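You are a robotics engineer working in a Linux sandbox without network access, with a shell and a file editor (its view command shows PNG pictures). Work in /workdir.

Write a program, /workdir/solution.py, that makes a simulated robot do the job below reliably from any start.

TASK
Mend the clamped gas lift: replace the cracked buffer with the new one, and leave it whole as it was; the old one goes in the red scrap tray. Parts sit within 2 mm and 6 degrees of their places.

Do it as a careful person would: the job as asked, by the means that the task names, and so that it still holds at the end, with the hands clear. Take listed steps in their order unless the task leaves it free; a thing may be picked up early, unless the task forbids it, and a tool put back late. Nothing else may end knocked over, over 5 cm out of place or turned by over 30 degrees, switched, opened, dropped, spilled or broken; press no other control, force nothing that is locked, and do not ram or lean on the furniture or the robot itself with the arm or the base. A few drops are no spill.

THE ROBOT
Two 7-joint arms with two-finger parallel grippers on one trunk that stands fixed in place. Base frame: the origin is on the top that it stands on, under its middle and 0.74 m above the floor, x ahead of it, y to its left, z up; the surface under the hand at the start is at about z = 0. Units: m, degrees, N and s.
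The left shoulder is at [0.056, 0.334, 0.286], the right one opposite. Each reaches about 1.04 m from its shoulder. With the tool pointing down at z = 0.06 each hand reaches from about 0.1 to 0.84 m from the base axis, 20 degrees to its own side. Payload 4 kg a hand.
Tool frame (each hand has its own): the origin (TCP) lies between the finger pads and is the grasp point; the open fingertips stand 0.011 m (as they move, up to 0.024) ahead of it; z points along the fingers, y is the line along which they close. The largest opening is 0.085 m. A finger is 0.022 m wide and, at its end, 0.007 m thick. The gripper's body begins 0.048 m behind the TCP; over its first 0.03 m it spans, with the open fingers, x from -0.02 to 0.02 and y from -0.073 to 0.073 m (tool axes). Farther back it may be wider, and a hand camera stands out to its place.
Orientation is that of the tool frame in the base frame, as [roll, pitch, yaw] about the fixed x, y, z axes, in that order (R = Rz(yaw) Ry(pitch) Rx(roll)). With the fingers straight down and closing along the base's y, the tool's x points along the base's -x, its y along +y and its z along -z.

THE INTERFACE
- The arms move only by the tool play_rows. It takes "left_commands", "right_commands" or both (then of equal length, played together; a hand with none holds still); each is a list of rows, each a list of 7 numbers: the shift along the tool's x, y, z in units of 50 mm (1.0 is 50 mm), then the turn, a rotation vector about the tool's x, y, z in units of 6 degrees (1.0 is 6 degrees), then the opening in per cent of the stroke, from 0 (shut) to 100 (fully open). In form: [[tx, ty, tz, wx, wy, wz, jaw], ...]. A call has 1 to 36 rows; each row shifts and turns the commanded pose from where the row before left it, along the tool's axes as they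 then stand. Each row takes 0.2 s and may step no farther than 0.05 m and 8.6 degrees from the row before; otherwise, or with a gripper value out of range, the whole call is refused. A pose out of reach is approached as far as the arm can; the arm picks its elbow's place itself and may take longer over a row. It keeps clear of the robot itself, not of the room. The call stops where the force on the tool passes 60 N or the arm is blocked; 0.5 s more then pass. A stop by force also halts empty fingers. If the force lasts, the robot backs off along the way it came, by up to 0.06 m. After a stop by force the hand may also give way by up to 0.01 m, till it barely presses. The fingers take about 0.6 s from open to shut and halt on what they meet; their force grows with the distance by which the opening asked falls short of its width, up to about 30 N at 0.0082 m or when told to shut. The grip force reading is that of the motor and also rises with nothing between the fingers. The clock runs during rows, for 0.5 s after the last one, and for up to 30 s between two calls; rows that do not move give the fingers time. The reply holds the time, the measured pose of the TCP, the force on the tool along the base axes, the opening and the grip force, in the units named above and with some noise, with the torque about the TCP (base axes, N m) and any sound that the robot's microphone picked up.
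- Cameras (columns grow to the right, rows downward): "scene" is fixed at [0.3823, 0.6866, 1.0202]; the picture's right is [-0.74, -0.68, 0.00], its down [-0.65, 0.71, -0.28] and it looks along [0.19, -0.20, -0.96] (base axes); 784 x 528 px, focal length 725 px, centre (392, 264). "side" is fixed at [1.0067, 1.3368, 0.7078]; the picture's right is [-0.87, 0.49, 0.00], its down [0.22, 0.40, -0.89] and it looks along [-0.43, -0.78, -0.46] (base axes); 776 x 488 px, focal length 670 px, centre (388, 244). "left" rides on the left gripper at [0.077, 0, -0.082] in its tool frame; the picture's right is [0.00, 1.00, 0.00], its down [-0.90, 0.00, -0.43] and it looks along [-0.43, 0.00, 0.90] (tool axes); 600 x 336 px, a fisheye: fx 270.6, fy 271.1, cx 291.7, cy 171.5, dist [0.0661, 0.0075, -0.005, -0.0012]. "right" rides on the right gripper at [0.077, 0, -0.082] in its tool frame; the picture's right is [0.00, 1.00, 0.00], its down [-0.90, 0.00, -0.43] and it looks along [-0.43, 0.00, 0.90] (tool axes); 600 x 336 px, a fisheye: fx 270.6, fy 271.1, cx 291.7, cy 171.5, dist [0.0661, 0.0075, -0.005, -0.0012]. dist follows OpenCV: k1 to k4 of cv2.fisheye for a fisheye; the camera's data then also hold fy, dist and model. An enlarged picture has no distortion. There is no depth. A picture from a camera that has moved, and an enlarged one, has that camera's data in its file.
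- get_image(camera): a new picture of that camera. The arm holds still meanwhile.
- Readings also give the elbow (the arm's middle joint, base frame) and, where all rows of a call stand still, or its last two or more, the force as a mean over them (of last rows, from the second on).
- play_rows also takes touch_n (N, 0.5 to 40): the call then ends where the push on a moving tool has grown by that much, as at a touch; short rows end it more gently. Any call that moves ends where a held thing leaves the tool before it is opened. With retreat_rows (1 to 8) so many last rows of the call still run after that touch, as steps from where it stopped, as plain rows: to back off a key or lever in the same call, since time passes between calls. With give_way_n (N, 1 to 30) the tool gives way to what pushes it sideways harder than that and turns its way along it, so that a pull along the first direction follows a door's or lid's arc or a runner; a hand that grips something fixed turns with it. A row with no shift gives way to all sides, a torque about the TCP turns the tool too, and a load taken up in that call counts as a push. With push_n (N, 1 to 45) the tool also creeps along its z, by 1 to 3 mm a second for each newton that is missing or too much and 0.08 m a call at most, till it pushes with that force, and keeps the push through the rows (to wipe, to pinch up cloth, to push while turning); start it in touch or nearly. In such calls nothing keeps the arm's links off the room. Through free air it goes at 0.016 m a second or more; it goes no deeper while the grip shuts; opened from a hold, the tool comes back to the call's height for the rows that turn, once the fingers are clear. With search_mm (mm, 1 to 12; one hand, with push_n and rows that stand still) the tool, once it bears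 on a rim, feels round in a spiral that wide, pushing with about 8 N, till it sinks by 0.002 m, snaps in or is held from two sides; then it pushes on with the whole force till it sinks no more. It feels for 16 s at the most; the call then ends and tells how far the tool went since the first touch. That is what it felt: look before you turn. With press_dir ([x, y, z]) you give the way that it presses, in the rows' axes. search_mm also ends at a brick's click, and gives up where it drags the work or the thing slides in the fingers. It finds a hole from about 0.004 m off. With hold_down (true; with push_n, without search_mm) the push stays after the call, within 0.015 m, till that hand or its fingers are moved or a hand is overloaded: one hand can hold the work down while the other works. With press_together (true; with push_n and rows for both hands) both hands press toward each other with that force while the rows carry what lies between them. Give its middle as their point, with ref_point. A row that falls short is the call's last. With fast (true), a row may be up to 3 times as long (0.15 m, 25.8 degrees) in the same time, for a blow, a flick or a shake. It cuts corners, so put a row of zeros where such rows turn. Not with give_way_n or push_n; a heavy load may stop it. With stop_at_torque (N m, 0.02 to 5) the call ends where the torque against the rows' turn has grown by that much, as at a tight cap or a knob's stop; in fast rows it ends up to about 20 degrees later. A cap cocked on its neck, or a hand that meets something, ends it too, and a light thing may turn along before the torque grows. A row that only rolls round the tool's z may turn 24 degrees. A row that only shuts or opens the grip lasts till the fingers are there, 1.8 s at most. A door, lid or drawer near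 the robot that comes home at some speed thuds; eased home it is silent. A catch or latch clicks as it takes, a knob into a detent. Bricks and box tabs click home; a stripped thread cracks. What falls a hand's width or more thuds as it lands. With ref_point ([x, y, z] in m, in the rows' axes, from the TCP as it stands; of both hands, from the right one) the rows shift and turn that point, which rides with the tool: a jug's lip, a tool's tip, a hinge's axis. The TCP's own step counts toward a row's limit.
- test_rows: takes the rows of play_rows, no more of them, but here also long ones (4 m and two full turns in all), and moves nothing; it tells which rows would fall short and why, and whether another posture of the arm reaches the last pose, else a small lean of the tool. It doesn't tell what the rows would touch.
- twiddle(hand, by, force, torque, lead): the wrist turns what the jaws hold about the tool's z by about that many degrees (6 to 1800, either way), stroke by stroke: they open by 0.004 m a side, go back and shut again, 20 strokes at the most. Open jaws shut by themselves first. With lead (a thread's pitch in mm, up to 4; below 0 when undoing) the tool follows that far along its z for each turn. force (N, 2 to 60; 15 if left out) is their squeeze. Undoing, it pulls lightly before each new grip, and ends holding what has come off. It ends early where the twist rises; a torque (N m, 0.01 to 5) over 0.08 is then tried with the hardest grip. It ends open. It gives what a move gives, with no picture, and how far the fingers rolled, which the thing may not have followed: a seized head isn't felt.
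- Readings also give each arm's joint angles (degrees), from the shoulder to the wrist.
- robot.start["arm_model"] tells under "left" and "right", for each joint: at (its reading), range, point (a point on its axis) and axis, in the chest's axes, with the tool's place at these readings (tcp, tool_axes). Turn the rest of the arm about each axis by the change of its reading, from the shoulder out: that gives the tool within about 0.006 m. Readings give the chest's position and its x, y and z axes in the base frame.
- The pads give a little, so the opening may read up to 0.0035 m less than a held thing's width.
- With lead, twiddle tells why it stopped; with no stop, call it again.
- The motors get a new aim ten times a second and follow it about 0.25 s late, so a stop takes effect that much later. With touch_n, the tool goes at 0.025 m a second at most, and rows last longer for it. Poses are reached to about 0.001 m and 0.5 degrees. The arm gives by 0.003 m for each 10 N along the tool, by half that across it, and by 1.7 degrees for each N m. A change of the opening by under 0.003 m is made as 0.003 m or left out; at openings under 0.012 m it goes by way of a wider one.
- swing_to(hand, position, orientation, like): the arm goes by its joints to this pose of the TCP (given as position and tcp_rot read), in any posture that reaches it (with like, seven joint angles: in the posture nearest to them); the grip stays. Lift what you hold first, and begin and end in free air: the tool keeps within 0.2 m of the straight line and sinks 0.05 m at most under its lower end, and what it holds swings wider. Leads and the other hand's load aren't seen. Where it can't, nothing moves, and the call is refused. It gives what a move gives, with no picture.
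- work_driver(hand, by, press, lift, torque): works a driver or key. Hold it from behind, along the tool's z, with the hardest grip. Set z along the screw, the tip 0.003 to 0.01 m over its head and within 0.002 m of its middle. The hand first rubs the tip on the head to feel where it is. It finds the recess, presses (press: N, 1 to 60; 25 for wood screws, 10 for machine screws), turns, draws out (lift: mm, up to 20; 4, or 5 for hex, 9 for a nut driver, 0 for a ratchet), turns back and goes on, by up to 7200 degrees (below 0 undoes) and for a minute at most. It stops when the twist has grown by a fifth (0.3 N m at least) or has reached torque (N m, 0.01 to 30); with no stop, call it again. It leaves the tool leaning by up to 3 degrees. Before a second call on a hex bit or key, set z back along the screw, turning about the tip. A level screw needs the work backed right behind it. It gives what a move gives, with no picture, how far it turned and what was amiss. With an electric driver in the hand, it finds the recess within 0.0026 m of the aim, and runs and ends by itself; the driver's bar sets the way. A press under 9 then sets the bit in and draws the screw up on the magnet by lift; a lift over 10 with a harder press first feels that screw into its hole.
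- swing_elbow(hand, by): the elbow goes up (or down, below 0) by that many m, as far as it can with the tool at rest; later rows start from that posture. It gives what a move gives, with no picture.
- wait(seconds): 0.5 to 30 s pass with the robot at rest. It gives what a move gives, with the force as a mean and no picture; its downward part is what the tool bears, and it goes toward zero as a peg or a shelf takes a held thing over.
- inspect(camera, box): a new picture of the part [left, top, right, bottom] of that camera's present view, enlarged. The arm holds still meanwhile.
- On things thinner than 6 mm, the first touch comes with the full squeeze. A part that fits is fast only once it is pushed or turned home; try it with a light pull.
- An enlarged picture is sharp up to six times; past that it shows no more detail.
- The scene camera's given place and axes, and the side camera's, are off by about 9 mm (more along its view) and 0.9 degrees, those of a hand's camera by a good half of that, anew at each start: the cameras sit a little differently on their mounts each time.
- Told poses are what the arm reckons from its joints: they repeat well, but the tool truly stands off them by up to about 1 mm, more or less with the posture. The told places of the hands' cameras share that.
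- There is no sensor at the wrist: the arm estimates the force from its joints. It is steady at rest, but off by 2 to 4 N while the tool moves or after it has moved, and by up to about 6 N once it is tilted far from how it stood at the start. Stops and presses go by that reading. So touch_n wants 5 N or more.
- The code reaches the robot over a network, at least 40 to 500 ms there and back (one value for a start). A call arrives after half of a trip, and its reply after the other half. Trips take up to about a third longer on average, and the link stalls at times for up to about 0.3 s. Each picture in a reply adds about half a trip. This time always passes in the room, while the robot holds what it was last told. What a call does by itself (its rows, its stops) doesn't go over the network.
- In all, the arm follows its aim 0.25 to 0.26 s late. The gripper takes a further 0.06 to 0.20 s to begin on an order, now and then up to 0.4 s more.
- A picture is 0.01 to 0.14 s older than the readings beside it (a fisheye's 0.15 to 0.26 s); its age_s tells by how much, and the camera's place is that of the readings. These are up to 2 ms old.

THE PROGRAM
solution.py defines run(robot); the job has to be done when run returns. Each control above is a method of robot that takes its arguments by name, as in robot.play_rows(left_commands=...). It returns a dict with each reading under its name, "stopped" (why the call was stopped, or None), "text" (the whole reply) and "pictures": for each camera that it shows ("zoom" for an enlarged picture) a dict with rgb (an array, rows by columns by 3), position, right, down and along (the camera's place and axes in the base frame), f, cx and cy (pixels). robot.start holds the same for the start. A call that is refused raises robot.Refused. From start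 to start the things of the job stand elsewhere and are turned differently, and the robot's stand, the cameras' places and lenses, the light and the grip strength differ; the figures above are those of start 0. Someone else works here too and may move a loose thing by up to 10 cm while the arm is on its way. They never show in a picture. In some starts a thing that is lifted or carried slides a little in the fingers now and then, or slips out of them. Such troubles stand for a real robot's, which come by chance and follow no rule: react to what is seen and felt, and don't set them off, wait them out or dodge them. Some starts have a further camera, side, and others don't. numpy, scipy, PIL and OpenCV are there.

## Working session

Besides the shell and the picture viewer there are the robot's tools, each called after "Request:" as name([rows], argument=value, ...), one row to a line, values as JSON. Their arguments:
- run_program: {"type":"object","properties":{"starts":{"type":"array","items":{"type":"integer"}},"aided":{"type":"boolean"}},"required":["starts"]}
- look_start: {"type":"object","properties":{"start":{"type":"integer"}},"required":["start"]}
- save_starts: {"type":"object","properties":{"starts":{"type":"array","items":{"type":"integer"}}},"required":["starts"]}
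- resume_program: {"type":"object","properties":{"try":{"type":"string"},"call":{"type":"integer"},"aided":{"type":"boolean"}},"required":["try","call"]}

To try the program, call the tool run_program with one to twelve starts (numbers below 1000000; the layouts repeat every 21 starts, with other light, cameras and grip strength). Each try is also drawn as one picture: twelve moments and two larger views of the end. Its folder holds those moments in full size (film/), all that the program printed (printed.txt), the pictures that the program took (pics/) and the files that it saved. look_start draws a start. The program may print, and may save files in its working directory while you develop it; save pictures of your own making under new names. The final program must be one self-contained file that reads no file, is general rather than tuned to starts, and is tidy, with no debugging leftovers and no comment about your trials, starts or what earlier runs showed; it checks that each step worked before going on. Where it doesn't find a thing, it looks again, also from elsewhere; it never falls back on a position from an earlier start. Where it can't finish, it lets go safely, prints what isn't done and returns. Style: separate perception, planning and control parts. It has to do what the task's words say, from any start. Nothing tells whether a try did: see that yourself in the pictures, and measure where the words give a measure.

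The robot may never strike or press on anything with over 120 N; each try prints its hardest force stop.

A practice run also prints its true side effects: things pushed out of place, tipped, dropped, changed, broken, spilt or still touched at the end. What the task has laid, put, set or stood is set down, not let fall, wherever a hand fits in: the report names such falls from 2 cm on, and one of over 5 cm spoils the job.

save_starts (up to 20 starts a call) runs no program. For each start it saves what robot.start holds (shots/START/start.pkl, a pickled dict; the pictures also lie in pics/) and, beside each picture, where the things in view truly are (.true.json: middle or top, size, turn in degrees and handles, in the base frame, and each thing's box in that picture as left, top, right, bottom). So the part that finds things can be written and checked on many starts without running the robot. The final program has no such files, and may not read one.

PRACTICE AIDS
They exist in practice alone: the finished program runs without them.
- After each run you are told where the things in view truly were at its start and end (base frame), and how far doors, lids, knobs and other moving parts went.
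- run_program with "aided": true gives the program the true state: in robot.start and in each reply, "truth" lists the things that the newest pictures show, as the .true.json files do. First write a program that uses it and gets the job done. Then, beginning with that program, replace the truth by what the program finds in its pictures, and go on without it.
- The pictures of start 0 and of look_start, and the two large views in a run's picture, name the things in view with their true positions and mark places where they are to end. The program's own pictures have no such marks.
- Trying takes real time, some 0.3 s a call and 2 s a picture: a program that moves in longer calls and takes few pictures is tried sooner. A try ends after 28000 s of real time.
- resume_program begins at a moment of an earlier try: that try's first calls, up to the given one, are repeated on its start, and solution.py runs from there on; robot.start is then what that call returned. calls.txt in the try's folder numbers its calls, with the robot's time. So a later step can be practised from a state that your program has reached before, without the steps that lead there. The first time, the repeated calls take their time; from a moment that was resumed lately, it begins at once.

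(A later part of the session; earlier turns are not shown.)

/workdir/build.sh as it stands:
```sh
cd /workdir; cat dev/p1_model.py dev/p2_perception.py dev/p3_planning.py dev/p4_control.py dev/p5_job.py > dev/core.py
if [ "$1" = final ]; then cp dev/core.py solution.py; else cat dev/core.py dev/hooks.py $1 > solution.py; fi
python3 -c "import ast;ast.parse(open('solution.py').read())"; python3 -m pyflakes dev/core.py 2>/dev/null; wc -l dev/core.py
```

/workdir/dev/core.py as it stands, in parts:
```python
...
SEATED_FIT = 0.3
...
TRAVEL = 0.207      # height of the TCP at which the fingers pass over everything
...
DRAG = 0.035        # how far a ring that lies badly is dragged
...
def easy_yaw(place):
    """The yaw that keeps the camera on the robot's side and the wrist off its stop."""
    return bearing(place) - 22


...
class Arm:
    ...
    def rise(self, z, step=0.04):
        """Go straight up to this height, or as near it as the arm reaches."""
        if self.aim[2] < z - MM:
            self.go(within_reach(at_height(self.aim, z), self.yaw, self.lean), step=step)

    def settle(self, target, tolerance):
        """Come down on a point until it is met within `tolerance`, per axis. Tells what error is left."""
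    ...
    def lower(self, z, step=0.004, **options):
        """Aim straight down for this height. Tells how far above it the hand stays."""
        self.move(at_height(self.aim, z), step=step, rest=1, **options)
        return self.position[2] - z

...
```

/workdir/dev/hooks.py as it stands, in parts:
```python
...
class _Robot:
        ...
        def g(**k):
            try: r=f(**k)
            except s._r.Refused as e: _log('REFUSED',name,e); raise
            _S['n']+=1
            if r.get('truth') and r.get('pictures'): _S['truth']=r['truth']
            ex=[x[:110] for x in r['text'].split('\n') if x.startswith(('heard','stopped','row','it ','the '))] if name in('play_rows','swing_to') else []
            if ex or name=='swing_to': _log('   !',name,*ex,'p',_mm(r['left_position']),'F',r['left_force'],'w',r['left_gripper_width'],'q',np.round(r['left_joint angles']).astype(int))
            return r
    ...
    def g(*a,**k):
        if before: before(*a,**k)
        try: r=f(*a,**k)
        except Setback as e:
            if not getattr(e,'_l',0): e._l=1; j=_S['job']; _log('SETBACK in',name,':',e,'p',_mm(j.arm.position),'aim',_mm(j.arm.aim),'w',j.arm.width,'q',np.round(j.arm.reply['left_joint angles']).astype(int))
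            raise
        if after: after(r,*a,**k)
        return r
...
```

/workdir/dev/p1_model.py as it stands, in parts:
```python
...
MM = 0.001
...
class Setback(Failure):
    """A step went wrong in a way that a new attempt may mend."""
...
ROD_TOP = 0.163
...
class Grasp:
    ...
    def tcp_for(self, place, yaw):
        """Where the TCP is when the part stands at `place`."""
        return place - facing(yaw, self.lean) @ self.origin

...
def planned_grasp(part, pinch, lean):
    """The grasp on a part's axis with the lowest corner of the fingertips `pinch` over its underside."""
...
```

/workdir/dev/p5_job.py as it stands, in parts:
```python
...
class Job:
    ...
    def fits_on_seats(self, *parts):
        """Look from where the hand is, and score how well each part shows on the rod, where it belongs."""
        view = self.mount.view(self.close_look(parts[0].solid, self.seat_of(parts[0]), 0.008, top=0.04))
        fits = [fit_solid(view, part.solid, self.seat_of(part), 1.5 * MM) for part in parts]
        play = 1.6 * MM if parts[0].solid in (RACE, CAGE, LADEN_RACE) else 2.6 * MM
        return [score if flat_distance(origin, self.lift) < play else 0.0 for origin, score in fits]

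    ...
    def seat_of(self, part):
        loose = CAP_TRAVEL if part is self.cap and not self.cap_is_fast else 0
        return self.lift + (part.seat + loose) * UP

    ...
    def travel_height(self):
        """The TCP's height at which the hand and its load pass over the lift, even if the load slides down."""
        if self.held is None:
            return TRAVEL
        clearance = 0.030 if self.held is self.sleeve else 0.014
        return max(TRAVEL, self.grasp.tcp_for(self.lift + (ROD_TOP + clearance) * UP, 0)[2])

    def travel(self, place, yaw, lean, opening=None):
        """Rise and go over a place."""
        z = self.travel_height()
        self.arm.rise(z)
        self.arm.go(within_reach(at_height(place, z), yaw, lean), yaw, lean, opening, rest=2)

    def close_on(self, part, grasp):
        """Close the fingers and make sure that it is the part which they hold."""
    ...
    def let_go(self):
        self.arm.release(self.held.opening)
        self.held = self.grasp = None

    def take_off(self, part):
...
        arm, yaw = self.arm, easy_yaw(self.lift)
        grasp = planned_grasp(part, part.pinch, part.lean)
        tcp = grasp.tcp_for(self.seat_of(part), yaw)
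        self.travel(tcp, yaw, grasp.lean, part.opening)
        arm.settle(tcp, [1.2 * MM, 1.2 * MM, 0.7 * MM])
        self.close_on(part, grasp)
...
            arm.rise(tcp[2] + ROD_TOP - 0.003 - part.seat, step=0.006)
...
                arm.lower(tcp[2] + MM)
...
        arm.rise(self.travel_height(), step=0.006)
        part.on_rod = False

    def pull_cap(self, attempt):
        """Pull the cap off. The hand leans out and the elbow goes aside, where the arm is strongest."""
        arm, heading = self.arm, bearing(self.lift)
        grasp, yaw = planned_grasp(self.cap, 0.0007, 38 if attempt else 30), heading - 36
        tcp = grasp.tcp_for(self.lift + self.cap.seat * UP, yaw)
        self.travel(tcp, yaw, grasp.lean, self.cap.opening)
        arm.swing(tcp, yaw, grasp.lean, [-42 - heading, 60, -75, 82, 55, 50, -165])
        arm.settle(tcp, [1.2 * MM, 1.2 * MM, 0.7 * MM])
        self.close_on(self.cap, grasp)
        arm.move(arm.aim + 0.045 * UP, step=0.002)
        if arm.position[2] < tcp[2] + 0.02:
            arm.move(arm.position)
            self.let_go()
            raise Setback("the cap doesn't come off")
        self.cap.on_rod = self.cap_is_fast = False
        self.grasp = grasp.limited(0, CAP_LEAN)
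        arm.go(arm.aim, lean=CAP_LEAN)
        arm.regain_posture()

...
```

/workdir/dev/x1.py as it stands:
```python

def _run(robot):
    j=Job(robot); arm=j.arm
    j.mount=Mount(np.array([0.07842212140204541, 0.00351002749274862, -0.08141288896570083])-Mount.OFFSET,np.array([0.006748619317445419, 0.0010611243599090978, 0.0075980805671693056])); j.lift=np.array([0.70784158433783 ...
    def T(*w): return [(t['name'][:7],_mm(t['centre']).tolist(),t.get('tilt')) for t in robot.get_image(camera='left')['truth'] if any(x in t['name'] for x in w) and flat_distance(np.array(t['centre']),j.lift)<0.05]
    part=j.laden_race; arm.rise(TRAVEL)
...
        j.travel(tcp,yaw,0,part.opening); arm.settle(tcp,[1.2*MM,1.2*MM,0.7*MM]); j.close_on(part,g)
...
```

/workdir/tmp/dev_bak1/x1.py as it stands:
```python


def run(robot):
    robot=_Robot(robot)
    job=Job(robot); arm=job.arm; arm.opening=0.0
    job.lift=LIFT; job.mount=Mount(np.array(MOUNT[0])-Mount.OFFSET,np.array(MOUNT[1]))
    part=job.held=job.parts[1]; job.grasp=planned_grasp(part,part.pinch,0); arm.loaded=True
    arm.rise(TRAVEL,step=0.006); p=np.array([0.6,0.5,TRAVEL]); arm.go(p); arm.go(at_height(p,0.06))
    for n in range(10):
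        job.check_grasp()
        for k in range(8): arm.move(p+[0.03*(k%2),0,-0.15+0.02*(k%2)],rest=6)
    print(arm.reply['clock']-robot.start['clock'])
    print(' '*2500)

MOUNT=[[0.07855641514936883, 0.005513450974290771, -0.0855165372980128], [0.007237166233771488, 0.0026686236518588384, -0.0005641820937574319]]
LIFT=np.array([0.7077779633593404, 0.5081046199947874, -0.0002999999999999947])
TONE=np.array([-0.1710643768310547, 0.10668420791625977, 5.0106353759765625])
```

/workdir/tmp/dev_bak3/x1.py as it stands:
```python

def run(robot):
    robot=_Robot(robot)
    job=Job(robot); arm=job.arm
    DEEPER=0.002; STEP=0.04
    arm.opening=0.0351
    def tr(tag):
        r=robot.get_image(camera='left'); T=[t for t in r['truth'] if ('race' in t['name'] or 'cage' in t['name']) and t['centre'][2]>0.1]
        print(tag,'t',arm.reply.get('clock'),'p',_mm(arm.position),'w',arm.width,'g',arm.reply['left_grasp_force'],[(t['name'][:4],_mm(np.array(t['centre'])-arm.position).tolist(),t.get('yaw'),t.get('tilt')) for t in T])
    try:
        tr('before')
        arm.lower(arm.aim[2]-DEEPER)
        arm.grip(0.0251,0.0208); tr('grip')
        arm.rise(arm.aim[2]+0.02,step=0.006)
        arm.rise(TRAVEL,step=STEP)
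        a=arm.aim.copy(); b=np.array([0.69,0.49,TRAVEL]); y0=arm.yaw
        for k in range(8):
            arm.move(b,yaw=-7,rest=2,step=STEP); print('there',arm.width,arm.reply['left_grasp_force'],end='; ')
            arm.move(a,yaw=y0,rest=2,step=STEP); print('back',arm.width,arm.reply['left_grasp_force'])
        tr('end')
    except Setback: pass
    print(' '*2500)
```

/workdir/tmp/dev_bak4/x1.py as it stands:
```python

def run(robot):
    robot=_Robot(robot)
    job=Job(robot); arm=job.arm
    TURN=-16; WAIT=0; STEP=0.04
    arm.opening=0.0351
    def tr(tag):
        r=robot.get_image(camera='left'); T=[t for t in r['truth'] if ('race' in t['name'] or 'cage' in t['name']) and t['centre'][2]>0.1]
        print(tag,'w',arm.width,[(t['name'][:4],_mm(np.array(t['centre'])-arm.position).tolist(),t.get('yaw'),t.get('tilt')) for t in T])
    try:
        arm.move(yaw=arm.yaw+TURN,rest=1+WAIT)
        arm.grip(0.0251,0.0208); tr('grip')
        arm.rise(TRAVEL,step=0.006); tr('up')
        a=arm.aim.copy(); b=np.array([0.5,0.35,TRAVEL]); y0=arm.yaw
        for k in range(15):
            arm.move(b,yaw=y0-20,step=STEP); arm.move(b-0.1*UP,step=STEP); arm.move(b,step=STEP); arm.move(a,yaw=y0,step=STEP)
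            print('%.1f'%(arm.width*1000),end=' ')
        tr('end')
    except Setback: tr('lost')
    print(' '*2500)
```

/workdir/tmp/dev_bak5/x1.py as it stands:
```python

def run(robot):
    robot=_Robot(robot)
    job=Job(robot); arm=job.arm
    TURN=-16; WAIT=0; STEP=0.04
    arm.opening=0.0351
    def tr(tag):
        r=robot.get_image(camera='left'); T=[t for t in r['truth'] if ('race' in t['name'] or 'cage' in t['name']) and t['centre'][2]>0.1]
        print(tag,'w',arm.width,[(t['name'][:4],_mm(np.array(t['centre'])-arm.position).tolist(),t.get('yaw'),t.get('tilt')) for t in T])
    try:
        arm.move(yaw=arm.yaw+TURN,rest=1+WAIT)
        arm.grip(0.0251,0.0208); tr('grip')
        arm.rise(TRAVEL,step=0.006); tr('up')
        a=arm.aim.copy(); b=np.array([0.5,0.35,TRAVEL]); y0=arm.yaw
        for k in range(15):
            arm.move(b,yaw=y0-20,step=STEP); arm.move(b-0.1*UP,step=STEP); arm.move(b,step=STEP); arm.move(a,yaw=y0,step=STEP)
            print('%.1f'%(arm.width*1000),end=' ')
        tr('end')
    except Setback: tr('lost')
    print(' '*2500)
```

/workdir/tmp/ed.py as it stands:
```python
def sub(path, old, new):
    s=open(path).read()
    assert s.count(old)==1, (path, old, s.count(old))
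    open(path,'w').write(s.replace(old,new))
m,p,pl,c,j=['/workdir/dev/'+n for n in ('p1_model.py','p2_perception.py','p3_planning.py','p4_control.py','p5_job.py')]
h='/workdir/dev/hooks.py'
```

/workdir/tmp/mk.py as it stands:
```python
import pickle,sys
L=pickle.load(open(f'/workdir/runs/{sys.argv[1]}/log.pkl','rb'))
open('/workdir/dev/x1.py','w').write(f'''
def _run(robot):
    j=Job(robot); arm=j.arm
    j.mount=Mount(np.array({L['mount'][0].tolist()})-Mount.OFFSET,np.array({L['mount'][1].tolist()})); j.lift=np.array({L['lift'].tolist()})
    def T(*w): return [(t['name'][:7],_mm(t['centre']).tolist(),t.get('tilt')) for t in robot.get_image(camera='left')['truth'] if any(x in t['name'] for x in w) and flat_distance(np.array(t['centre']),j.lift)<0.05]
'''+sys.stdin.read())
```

Request:
run_program(starts=[2,5,7,8,9,10,11,12], aided=true)

```text
start 2: the program ran to its end; ended at 249 s after 181 calls; force stops 0; side effects: none; picture: runs/071_start2/film.png
truly, at the start (base frame, m): new buffer middle [0.615, 0.541, 0.008], turned 100.0 degrees; outer sleeve middle [0.708, 0.508, 0.094], turned -135.0 degrees; copper washer middle [0.708, 0.508, 0.153], turned -135.0 degrees; retaining cap middle [0.708, 0.508, 0.163], turned -135.0 degrees; scrap tray top [0.505, 0.464, 0.004], turned 50.0 degrees; red scrap tray middle [0.505, 0.464, 0.013], turned 50.0 degrees
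truly, at the end (base frame, m): new buffer middle [0.615, 0.541, 0.008], turned 100.0 degrees; bearing race middle [0.424, 0.29, 0.132], turned -142.0 degrees; ball cage middle [0.424, 0.289, 0.136], turned -139.0 degrees; bearing race middle [0.655, 0.532, 0.002], turned 95.0 degrees; outer sleeve middle [0.425, 0.289, 0.058], turned -155.0 degrees; copper washer middle [0.706, 0.446, 0.006], turned -114.0 degrees; retaining cap middle [0.597, 0.417, 0.007], turned -135.0 degrees; cracked buffer middle [0.424, 0.29, 0.123], turned -142.0 degrees; scrap tray top [0.505, 0.464, 0.004], turned 50.0 degrees; red scrap tray middle [0.505, 0.464, 0.013], turned 50.0 degrees; leaflet middle [0.688, 0.262, 0.133], turned -132.0 degrees

start 5: the program ran to its end; ended at 506 s after 284 calls; force stops 0; side effects: none; picture: runs/071_start5/film.png
truly, at the start (base frame, m): new buffer middle [0.48, 0.482, 0.008], turned 168.0 degrees; outer sleeve middle [0.708, 0.508, 0.094], turned -135.0 degrees; copper washer middle [0.708, 0.508, 0.153], turned -135.0 degrees; retaining cap middle [0.708, 0.508, 0.163], turned -135.0 degrees; scrap tray top [0.582, 0.401, 0.004], turned -130.0 degrees; red scrap tray middle [0.582, 0.401, 0.013], turned -130.0 degrees
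truly, at the end (base frame, m): new buffer middle [0.708, 0.508, 0.123], turned -107.0 degrees; bearing race middle [0.708, 0.508, 0.133], turned -122.0 degrees; ball cage middle [0.708, 0.508, 0.137], turned -113.0 degrees; bearing race middle [0.728, 0.468, 0.006], turned 173.0 degrees; outer sleeve middle [0.424, 0.29, 0.058], turned -157.0 degrees; copper washer middle [0.461, 0.422, 0.001], turned 140.0 degrees; retaining cap middle [0.568, 0.536, 0.007], turned 148.0 degrees; cracked buffer middle [0.557, 0.387, 0.012], turned -155.0 degrees; scrap tray top [0.558, 0.389, 0.004], turned -130.0 degrees; red scrap tray middle [0.558, 0.389, 0.013], turned -130.0 degrees; leaflet middle [0.69, 0.27, 0.133], turned -137.0 degrees

start 7: the program ran to its end; ended at 197 s after 188 calls; force stops 0; side effects: none; picture: runs/071_start7/film.png
truly, at the start (base frame, m): new buffer middle [0.55, 0.52, 0.008], turned -170.0 degrees; outer sleeve middle [0.708, 0.508, 0.094], turned -135.0 degrees; copper washer middle [0.708, 0.508, 0.153], turned -135.0 degrees; retaining cap middle [0.708, 0.508, 0.163], turned -135.0 degrees; scrap tray top [0.475, 0.346, 0.004], turned -135.0 degrees; red scrap tray middle [0.475, 0.346, 0.013], turned -135.0 degrees
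truly, at the end (base frame, m): new buffer middle [0.55, 0.52, 0.008], turned -170.0 degrees; bearing race middle [0.708, 0.508, 0.133], turned -135.0 degrees; ball cage middle [0.708, 0.508, 0.137], turned -135.0 degrees; bearing race middle [0.679, 0.486, 0.019], turned -158.0 degrees; outer sleeve middle [0.635, 0.608, 0.058], turned -125.0 degrees; copper washer middle [0.583, 0.423, 0.001], turned 11.0 degrees; retaining cap middle [0.609, 0.404, 0.007], turned -128.0 degrees; cracked buffer middle [0.708, 0.508, 0.123], turned -135.0 degrees; scrap tray top [0.475, 0.346, 0.004], turned -135.0 degrees; red scrap tray middle [0.475, 0.346, 0.013], turned -135.0 degrees; leaflet middle [0.701, 0.256, 0.133], turned -135.0 degrees

start 8: the program ran to its end; ended at 710 s after 392 calls; force stops 0; side effects: none; picture: runs/071_start8/film.png
truly, at the start (base frame, m): new buffer middle [0.604, 0.38, 0.008], turned 131.0 degrees; outer sleeve middle [0.708, 0.508, 0.094], turned -135.0 degrees; copper washer middle [0.708, 0.508, 0.153], turned -135.0 degrees; retaining cap middle [0.708, 0.508, 0.163], turned -135.0 degrees; scrap tray top [0.513, 0.479, 0.004], turned 55.0 degrees; red scrap tray middle [0.513, 0.479, 0.013], turned 55.0 degrees; leaflet middle [0.744, 0.269, 0.133], turned -134.0 degrees
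truly, at the end (base frame, m): new buffer middle [0.708, 0.508, 0.123], turned 161.0 degrees; outer sleeve middle [0.708, 0.508, 0.094], turned -136.0 degrees; copper washer middle [0.708, 0.509, 0.153], turned -89.0 degrees; retaining cap middle [0.708, 0.508, 0.163], turned 179.0 degrees; cracked buffer middle [0.514, 0.478, 0.012], turned -147.0 degrees; scrap tray top [0.514, 0.479, 0.004], turned 55.0 degrees; red scrap tray middle [0.514, 0.479, 0.013], turned 55.0 degrees; leaflet middle [0.744, 0.269, 0.133], turned -134.0 degrees

start 9: the program ran to its end; ended at 471 s after 327 calls; force stops 0; side effects: none; picture: runs/071_start9/film.png
truly, at the start (base frame, m): new buffer middle [0.656, 0.594, 0.008], turned 96.0 degrees; outer sleeve middle [0.708, 0.508, 0.094], turned -135.0 degrees; copper washer middle [0.708, 0.508, 0.153], turned -135.0 degrees; retaining cap middle [0.708, 0.508, 0.163], turned -135.0 degrees; scrap tray top [0.475, 0.346, 0.004], turned -135.0 degrees; red scrap tray middle [0.475, 0.346, 0.013], turned -135.0 degrees
truly, at the end (base frame, m): new buffer middle [0.708, 0.508, 0.123], turned 7.0 degrees; outer sleeve middle [0.708, 0.508, 0.094], turned -136.0 degrees; copper washer middle [0.708, 0.509, 0.153], turned -118.0 degrees; retaining cap middle [0.708, 0.508, 0.163], turned -121.0 degrees; cracked buffer middle [0.477, 0.344, 0.012], turned -147.0 degrees; scrap tray top [0.475, 0.346, 0.004], turned -135.0 degrees; red scrap tray middle [0.475, 0.346, 0.013], turned -135.0 degrees; leaflet middle [0.741, 0.304, 0.133], turned -138.0 degrees

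start 10: the program ran to its end; ended at 499 s after 340 calls; force stops 0; side effects: none; picture: runs/071_start10/film.png
truly, at the start (base frame, m): new buffer middle [0.497, 0.318, 0.008], turned -171.0 degrees; outer sleeve middle [0.708, 0.508, 0.094], turned -135.0 degrees; copper washer middle [0.708, 0.508, 0.153], turned -135.0 degrees; retaining cap middle [0.708, 0.508, 0.163], turned -135.0 degrees; scrap tray top [0.599, 0.531, 0.004], turned 158.0 degrees
truly, at the end (base frame, m): new buffer middle [0.708, 0.508, 0.123], turned -154.0 degrees; outer sleeve middle [0.708, 0.509, 0.094], turned -135.0 degrees; copper washer middle [0.708, 0.509, 0.153], turned 107.0 degrees; retaining cap middle [0.708, 0.508, 0.163], turned -123.0 degrees; cracked buffer middle [0.6, 0.532, 0.012], turned 140.0 degrees; scrap tray top [0.599, 0.532, 0.004], turned 158.0 degrees; red scrap tray middle [0.599, 0.532, 0.013], turned 158.0 degrees; leaflet middle [0.677, 0.219, 0.133], turned -131.0 degrees

start 11: the program ran to its end; ended at 245 s after 183 calls; force stops 0; side effects: none; picture: runs/071_start11/film.png
truly, at the start (base frame, m): new buffer middle [0.564, 0.376, 0.008], turned -147.0 degrees; outer sleeve middle [0.708, 0.508, 0.094], turned -135.0 degrees; copper washer middle [0.708, 0.508, 0.153], turned -135.0 degrees; retaining cap middle [0.708, 0.508, 0.163], turned -135.0 degrees; scrap tray top [0.61, 0.57, 0.004], turned -170.0 degrees; red scrap tray middle [0.61, 0.57, 0.013], turned -170.0 degrees
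truly, at the end (base frame, m): new buffer middle [0.564, 0.376, 0.008], turned -147.0 degrees; bearing race middle [0.423, 0.291, 0.132], turned -141.0 degrees; ball cage middle [0.423, 0.291, 0.136], turned -146.0 degrees; bearing race middle [0.652, 0.477, 0.005], turned -117.0 degrees; outer sleeve middle [0.424, 0.29, 0.058], turned -156.0 degrees; copper washer middle [0.691, 0.415, 0.001], turned 123.0 degrees; retaining cap middle [0.591, 0.429, 0.007], turned -178.0 degrees; cracked buffer middle [0.423, 0.291, 0.123], turned -144.0 degrees; scrap tray top [0.61, 0.57, 0.004], turned -170.0 degrees; red scrap tray middle [0.61, 0.57, 0.013], turned -170.0 degrees; leaflet middle [0.725, 0.279, 0.133], turned -131.0 degrees

start 12: the program ran to its end; ended at 248 s after 186 calls; force stops 0; side effects: none; picture: runs/071_start12/film.png
truly, at the start (base frame, m): new buffer middle [0.583, 0.404, 0.008], turned 111.0 degrees; outer sleeve middle [0.708, 0.508, 0.094], turned -135.0 degrees; copper washer middle [0.708, 0.508, 0.153], turned -135.0 degrees; retaining cap middle [0.708, 0.508, 0.163], turned -135.0 degrees; scrap tray top [0.474, 0.346, 0.004], turned -135.0 degrees; red scrap tray middle [0.474, 0.346, 0.013], turned -135.0 degrees
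truly, at the end (base frame, m):
```

```bash
cd /workdir; cat > ov2.sh <<'EOF'
for r in runs/$1*; do echo $r; grep -E 'INJECT|SETBACK|REFUS|DRAG|RIGHT|calls|Stop|could|Trace|Error' $r/printed.txt | grep -v -E 'injected|ledge False' | sed 's/ q \[.*//; s/lower race with the ball cage/PAIR/g; s/ aim \[[^]]*\]//; s/bearing r/r/g; s/array//g; s/SETBACK in //; s/Not done.*//' | cut -c1-${2:-150} | head -${3:-14}; done
EOF
sh ov2.sh 071; grep -h 'grip lower race w' runs/071*/printed.txt | grep -E 'z 1[45]' | awk '{printf "%s g%s z%s | ",$10,$14,$16}'
```

```text
runs/071_start10
[57] INJECT copper washer [ -6.  -41.8 207. ] [('copper wa', [-78, -111, 0], 180)]
[89] INJECT upper race [-42.5   2.3 206.5] [('r', [-45, -22, 9], 180)]
[203]   DRAG [664.4 485.6   0.2] (([622.2, 468.6,  11.2]), ([  0., -35.,   0.]), -248, 0.085)
[208] plan_fetch : the hand had no room at the upper race p [622.5 435.2  12.7] w 0.0857
[219] confirm : the upper race isn't where it was p [656.6 462.4  56.5] w 0.0353
[219]   DRAG [662.3 460.2   0.2] (([650.3, 434.8,  21.3]), ([  0., -35.,   0.]), -25, 0.05)
calls 340 pics 76 cpu 19 real 679
runs/071_start11
[56] INJECT copper washer [  4.2 -60.3 206.1] [('copper wa', [-16, -93, 0], 0)]
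[88] INJECT upper race [-49.1 -19.3 206.5] [('r', [-55, -31, 4], 20)]
[114] close_on : the fingers didn't close on the cracked buffer p [708.1 507.8 143.2] w 0.0344
Stopped: the cracked buffer wasn't found. 
calls 183 pics 80 cpu 19 real 370
runs/071_start12
[56] INJECT copper washer [ 21.2 -47.  207.2] []
[86] INJECT upper race [ -3.2 -46.7 206.6] []
Stopped: the upper race wasn't found. 
calls 186 pics 103 cpu 25 real 364
runs/071_start2
[56] INJECT copper washer [  5.2 -50.6 206.3] [('copper wa', [-1, -62, 6], 22)]
[85] INJECT upper race [-51.3  -6.5 207.1] [('r', [-52, 23, 2], 180)]
[112] close_on : the fingers didn't close on the cracked buffer p [708.1 508.2 143.7] w 0.0346
Stopped: the cracked buffer wasn't found. 
calls 181 pics 79 cpu 19 real 382
runs/071_start5
[58] INJECT copper washer [-16.1 -40.7 206.1] [('copper wa', [-18, -71, 0], 0)]
[89] INJECT upper race [ 17.8 -47.5 206.1] [('r', [19, -40, 5], 24)]
[136] reach_round : the fingers don't get down round the copper washer p [690.5 436.6  39. ] w 0.0384
[136]   DRAG [689.7 436.2   0.2] None
[145] reach_round : the fingers don't get down round the copper washer p [689.6 438.1  30.3] w 0.0384
[145]   DRAG [689.9 436.    0.2] None
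[154] reach_round : the fingers don't get down round the copper washer p [695.6 439.1  28.4] w 0.0404
[154]   DRAG [689.8 436.2   0.2] None
[163] reach_round : the fingers don't get down round the copper washer p [689.8 437.3  30.4] w 0.0384
[163]   DRAG [690.1 436.2   0.2] (([645.2, 428.6,  11.2]), ([-32.3, -13.4,   0. ]), -80, 0.085)
[177] confirm : the copper washer isn't where it was p [668.4 429.9  69.4] w 0.0376
[283]   DRAG [728.1 467.3   0.2] None
Stopped: the hand can't get at the upper race. 
calls 284 pics 85 cpu 28 real 643
runs/071_start7
[56] INJECT copper washer [-42.1  -1.7 206. ] [('copper wa', [-124, -85, 0], 0)]
[88] INJECT upper race [-36.1 -24.9 206.4] [('r', [-28, -22, 18], 58)]
Stopped: the upper race wasn't found. 
calls 188 pics 106 cpu 26 real 317
runs/071_start8
[56] INJECT copper washer [-45.1  16.7 206.1] [('copper wa', [-48, 17, 4], 161)]
[84] INJECT upper race [-12.9  56.1 206.2] [('r', [-11, 56, 1], 0)]
[129] confirm : the copper washer isn't where it was p [652.9 528.2  56.5] w 0.0376
[129]   DRAG [659.  525.4   0.7] (([633.8, 513.3,  21.8]), ([-24.7,  24.7,   0. ]), -244, 0.05)
[149] close_on : the fingers didn't close on the copper washer p [646.5 540.5  28.7] w 0.0384
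[149]   DRAG [646.5 539.5   0.7] (([625.8, 520.7,  21.8]), ([-24.7,  24.7,   0. ]), -228, 0.05)
[165] move : it left the fingers p [627.3 557.9  28.9] w 0.0236
[177] move : it left the fingers p [625.3 555.9  33.1] w 0.0236
[208] confirm : the new buffer isn't where it was p [603.3 380.   67.5] w 0.034
[270]   DRAG [694.9 564.1   0.7] (([706.6, 589.6,  21.8]), ([-24.7,  24.7,   0. ]), -25, 0.05)
[274] plan_fetch : the hand had no room at the upper race p [685.3 612.7  24. ] w 0.0508
calls 392 pics 87 cpu 21 real 893
runs/071_start9
[57] INJECT copper washer [-24.4  55.9 206.5] [('copper wa', [-22, 55, 0], 0)]
[85] INJECT upper race [-36.4  33.9 206.8] [('r', [-35, 39, 2], 8)]
[127]   DRAG [684.9 564.3   0.1] (([693. , 591.1,  21.2]), ([24.7, 24.7,  0. ]), -17, 0.05)
[131] plan_fetch : the hand had no room at the copper washer p [717.5 614.4  23.1] w 0.0504
[210]   DRAG [678.8 555.    0.1] (([683.6, 582.6,  21.2]), ([-24.7,  24.7,   0. ]), -10, 0.05)
[214] plan_fetch : the hand had no room at the upper race p [662.2 606.   23.6] w 0.0508
calls 327 pics 71 cpu 18 real 651
24.8 g17.0 z150.6 | 24.8 g19.2 z151.3 | 24.8 g19.5 z150.3 | 24.8 g17.7 z150.6 | 24.8 g17.2 z151.3 | 24.8 g12.3 z151.3 | 
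```

```bash
cd /workdir; grep 'grip lower race w' runs/071*/printed.txt | grep -E 'z 1[45]' | cut -c6-130 | sed 's/lower race with the ball cage//'; cd tmp; cat > e1.py <<'EOF'
from ed import *
s=open(j).read()
a=s.index('    def grip_on_rod('); b=s.index('    def pull_cap(')
s=s[:a]+'''    def take_off(self, part):
        """Grip the topmost part and draw it off the rod, making sure that the one under a race stays."""
        arm, yaw = self.arm, easy_yaw(self.lift)
        grasp = planned_grasp(part, part.pinch, part.lean)
        tcp = grasp.tcp_for(self.seat_of(part), yaw)
        self.travel(tcp, yaw, grasp.lean, part.opening)
        arm.settle(tcp, [1.2 * MM, 1.2 * MM, 0.7 * MM])
        self.close_on(part, grasp)
        below = {self.upper_race: self.cage, self.laden_race: self.old_buffer}.get(part)
        if below is not None:
            arm.rise(tcp[2] + ROD_TOP - 0.003 - part.seat, step=0.006)
            if self.fits_on_seats(below)[0] < SEATED_FIT:
                arm.lower(tcp[2] + MM)
                part.pinch = self.lower_race.pinch
                raise Setback(f"the {below.name} comes along with the {part.name}")
        arm.rise(self.travel_height(), step=0.006)
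        part.on_rod = False

'''+s[b:]
open(j,'w').write(s)
EOF
python3 e1.py; cd ..; python3 tmp/mk.py 071_start2 <<'EOF'
    part=j.laden_race; arm.rise(TRAVEL)
    for pinch in (-4.5,-2.5,-4.5,-4.5,-3.5,-3.5):
        yaw=easy_yaw(j.lift); g=planned_grasp(part,pinch*MM,0); tcp=g.tcp_for(j.seat_of(part),yaw)
        j.travel(tcp,yaw,0,part.opening); arm.settle(tcp,[1.2*MM,1.2*MM,0.7*MM]); j.close_on(part,g)
        arm.rise(tcp[2]+ROD_TOP-0.003-part.seat,step=0.006); j.fits_on_seats(j.old_buffer); print(pinch,arm.width,T('cracked'))
        arm.lower(tcp[2]+MM); j.let_go()
EOF
sh build.sh dev/x1.py; grep -n -B3 'grip lower race w' runs/071_start2/printed.txt | cut -c1-100
```

```text
071_start10/printed.txt:[98] grip  w 24.8 ask 20.8 g 17.0 z 150.6 settle [-0.   0.   0.1]/2
071_start11/printed.txt:[96] grip  w 24.8 ask 20.8 g 19.2 z 151.3 settle [ 0.2  0.4 -0.4]/2
071_start2/printed.txt:[94] grip  w 24.8 ask 20.8 g 19.5 z 150.3 settle [-0.1 -0.4  0.2]/2
071_start5/printed.txt:[97] grip  w 24.8 ask 20.8 g 17.7 z 150.6 settle [-0.2 -0.1 -0. ]/2
071_start8/printed.txt:[92] grip  w 24.8 ask 20.8 g 17.2 z 151.3 settle [ 0.2  0.1 -0. ]/2
071_start9/printed.txt:[93] grip  w 24.8 ask 20.8 g 12.3 z 151.3 settle [-0.2  0.4 -0.1]/2
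1634 dev/core.py
23-[85] RECOVER upper race
24-[89]   seen upper race [656.5 501.6   0. ] -> None [0.23, 0.19, 0.27] [0.03, -0.26, -0.68] | yaw 
25-[90]   seen upper race [653.8 530.1   0. ] -> [654.2 530.7   0. ] [0.57, 0.48, 0.48] [0.14, -0.19
26:[94] grip lower race with the ball cage w 24.8 ask 20.8 g 19.5 z 150.3 settle [-0.1 -0.4  0.2]/2
```

```bash
cd /workdir; ls; cat dev/x1.py; wc -l dev/p*.py
```

```text
build.sh
dev
exp.py
geo.py
kin.py
last.sh
lib0.py
lib1.py
maps.py
mnt.py
mont.py
ov.sh
ov2.sh
pics
runs
shots
show.sh
solution.py
start0
tmp

def _run(robot):
    j=Job(robot); arm=j.arm
    j.mount=Mount(np.array([0.07842212140204541, 0.00351002749274862, -0.08141288896570083])-Mount.OFFSET,np.array([0.006748619317445419, 0.0010611243599090978, 0.0075980805671693056])); j.lift=np.array([0.7078415843378334, 0.5080538911013313, 0.0])
    def T(*w): return [(t['name'][:7],_mm(t['centre']).tolist(),t.get('tilt')) for t in robot.get_image(camera='left')['truth'] if any(x in t['name'] for x in w) and flat_distance(np.array(t['centre']),j.lift)<0.05]
    part=j.laden_race; arm.rise(TRAVEL)
    for pinch in (-4.5,-2.5,-4.5,-4.5,-3.5,-3.5):
        yaw=easy_yaw(j.lift); g=planned_grasp(part,pinch*MM,0); tcp=g.tcp_for(j.seat_of(part),yaw)
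        j.travel(tcp,yaw,0,part.opening); arm.settle(tcp,[1.2*MM,1.2*MM,0.7*MM]); j.close_on(part,g)
        arm.rise(tcp[2]+ROD_TOP-0.003-part.seat,step=0.006); j.fits_on_seats(j.old_buffer); print(pinch,arm.width,T('cracked'))
        arm.lower(tcp[2]+MM); j.let_go()
  287 dev/p1_model.py
  340 dev/p2_perception.py
  150 dev/p3_planning.py
  197 dev/p4_control.py
  660 dev/p5_job.py
 1634 total
```

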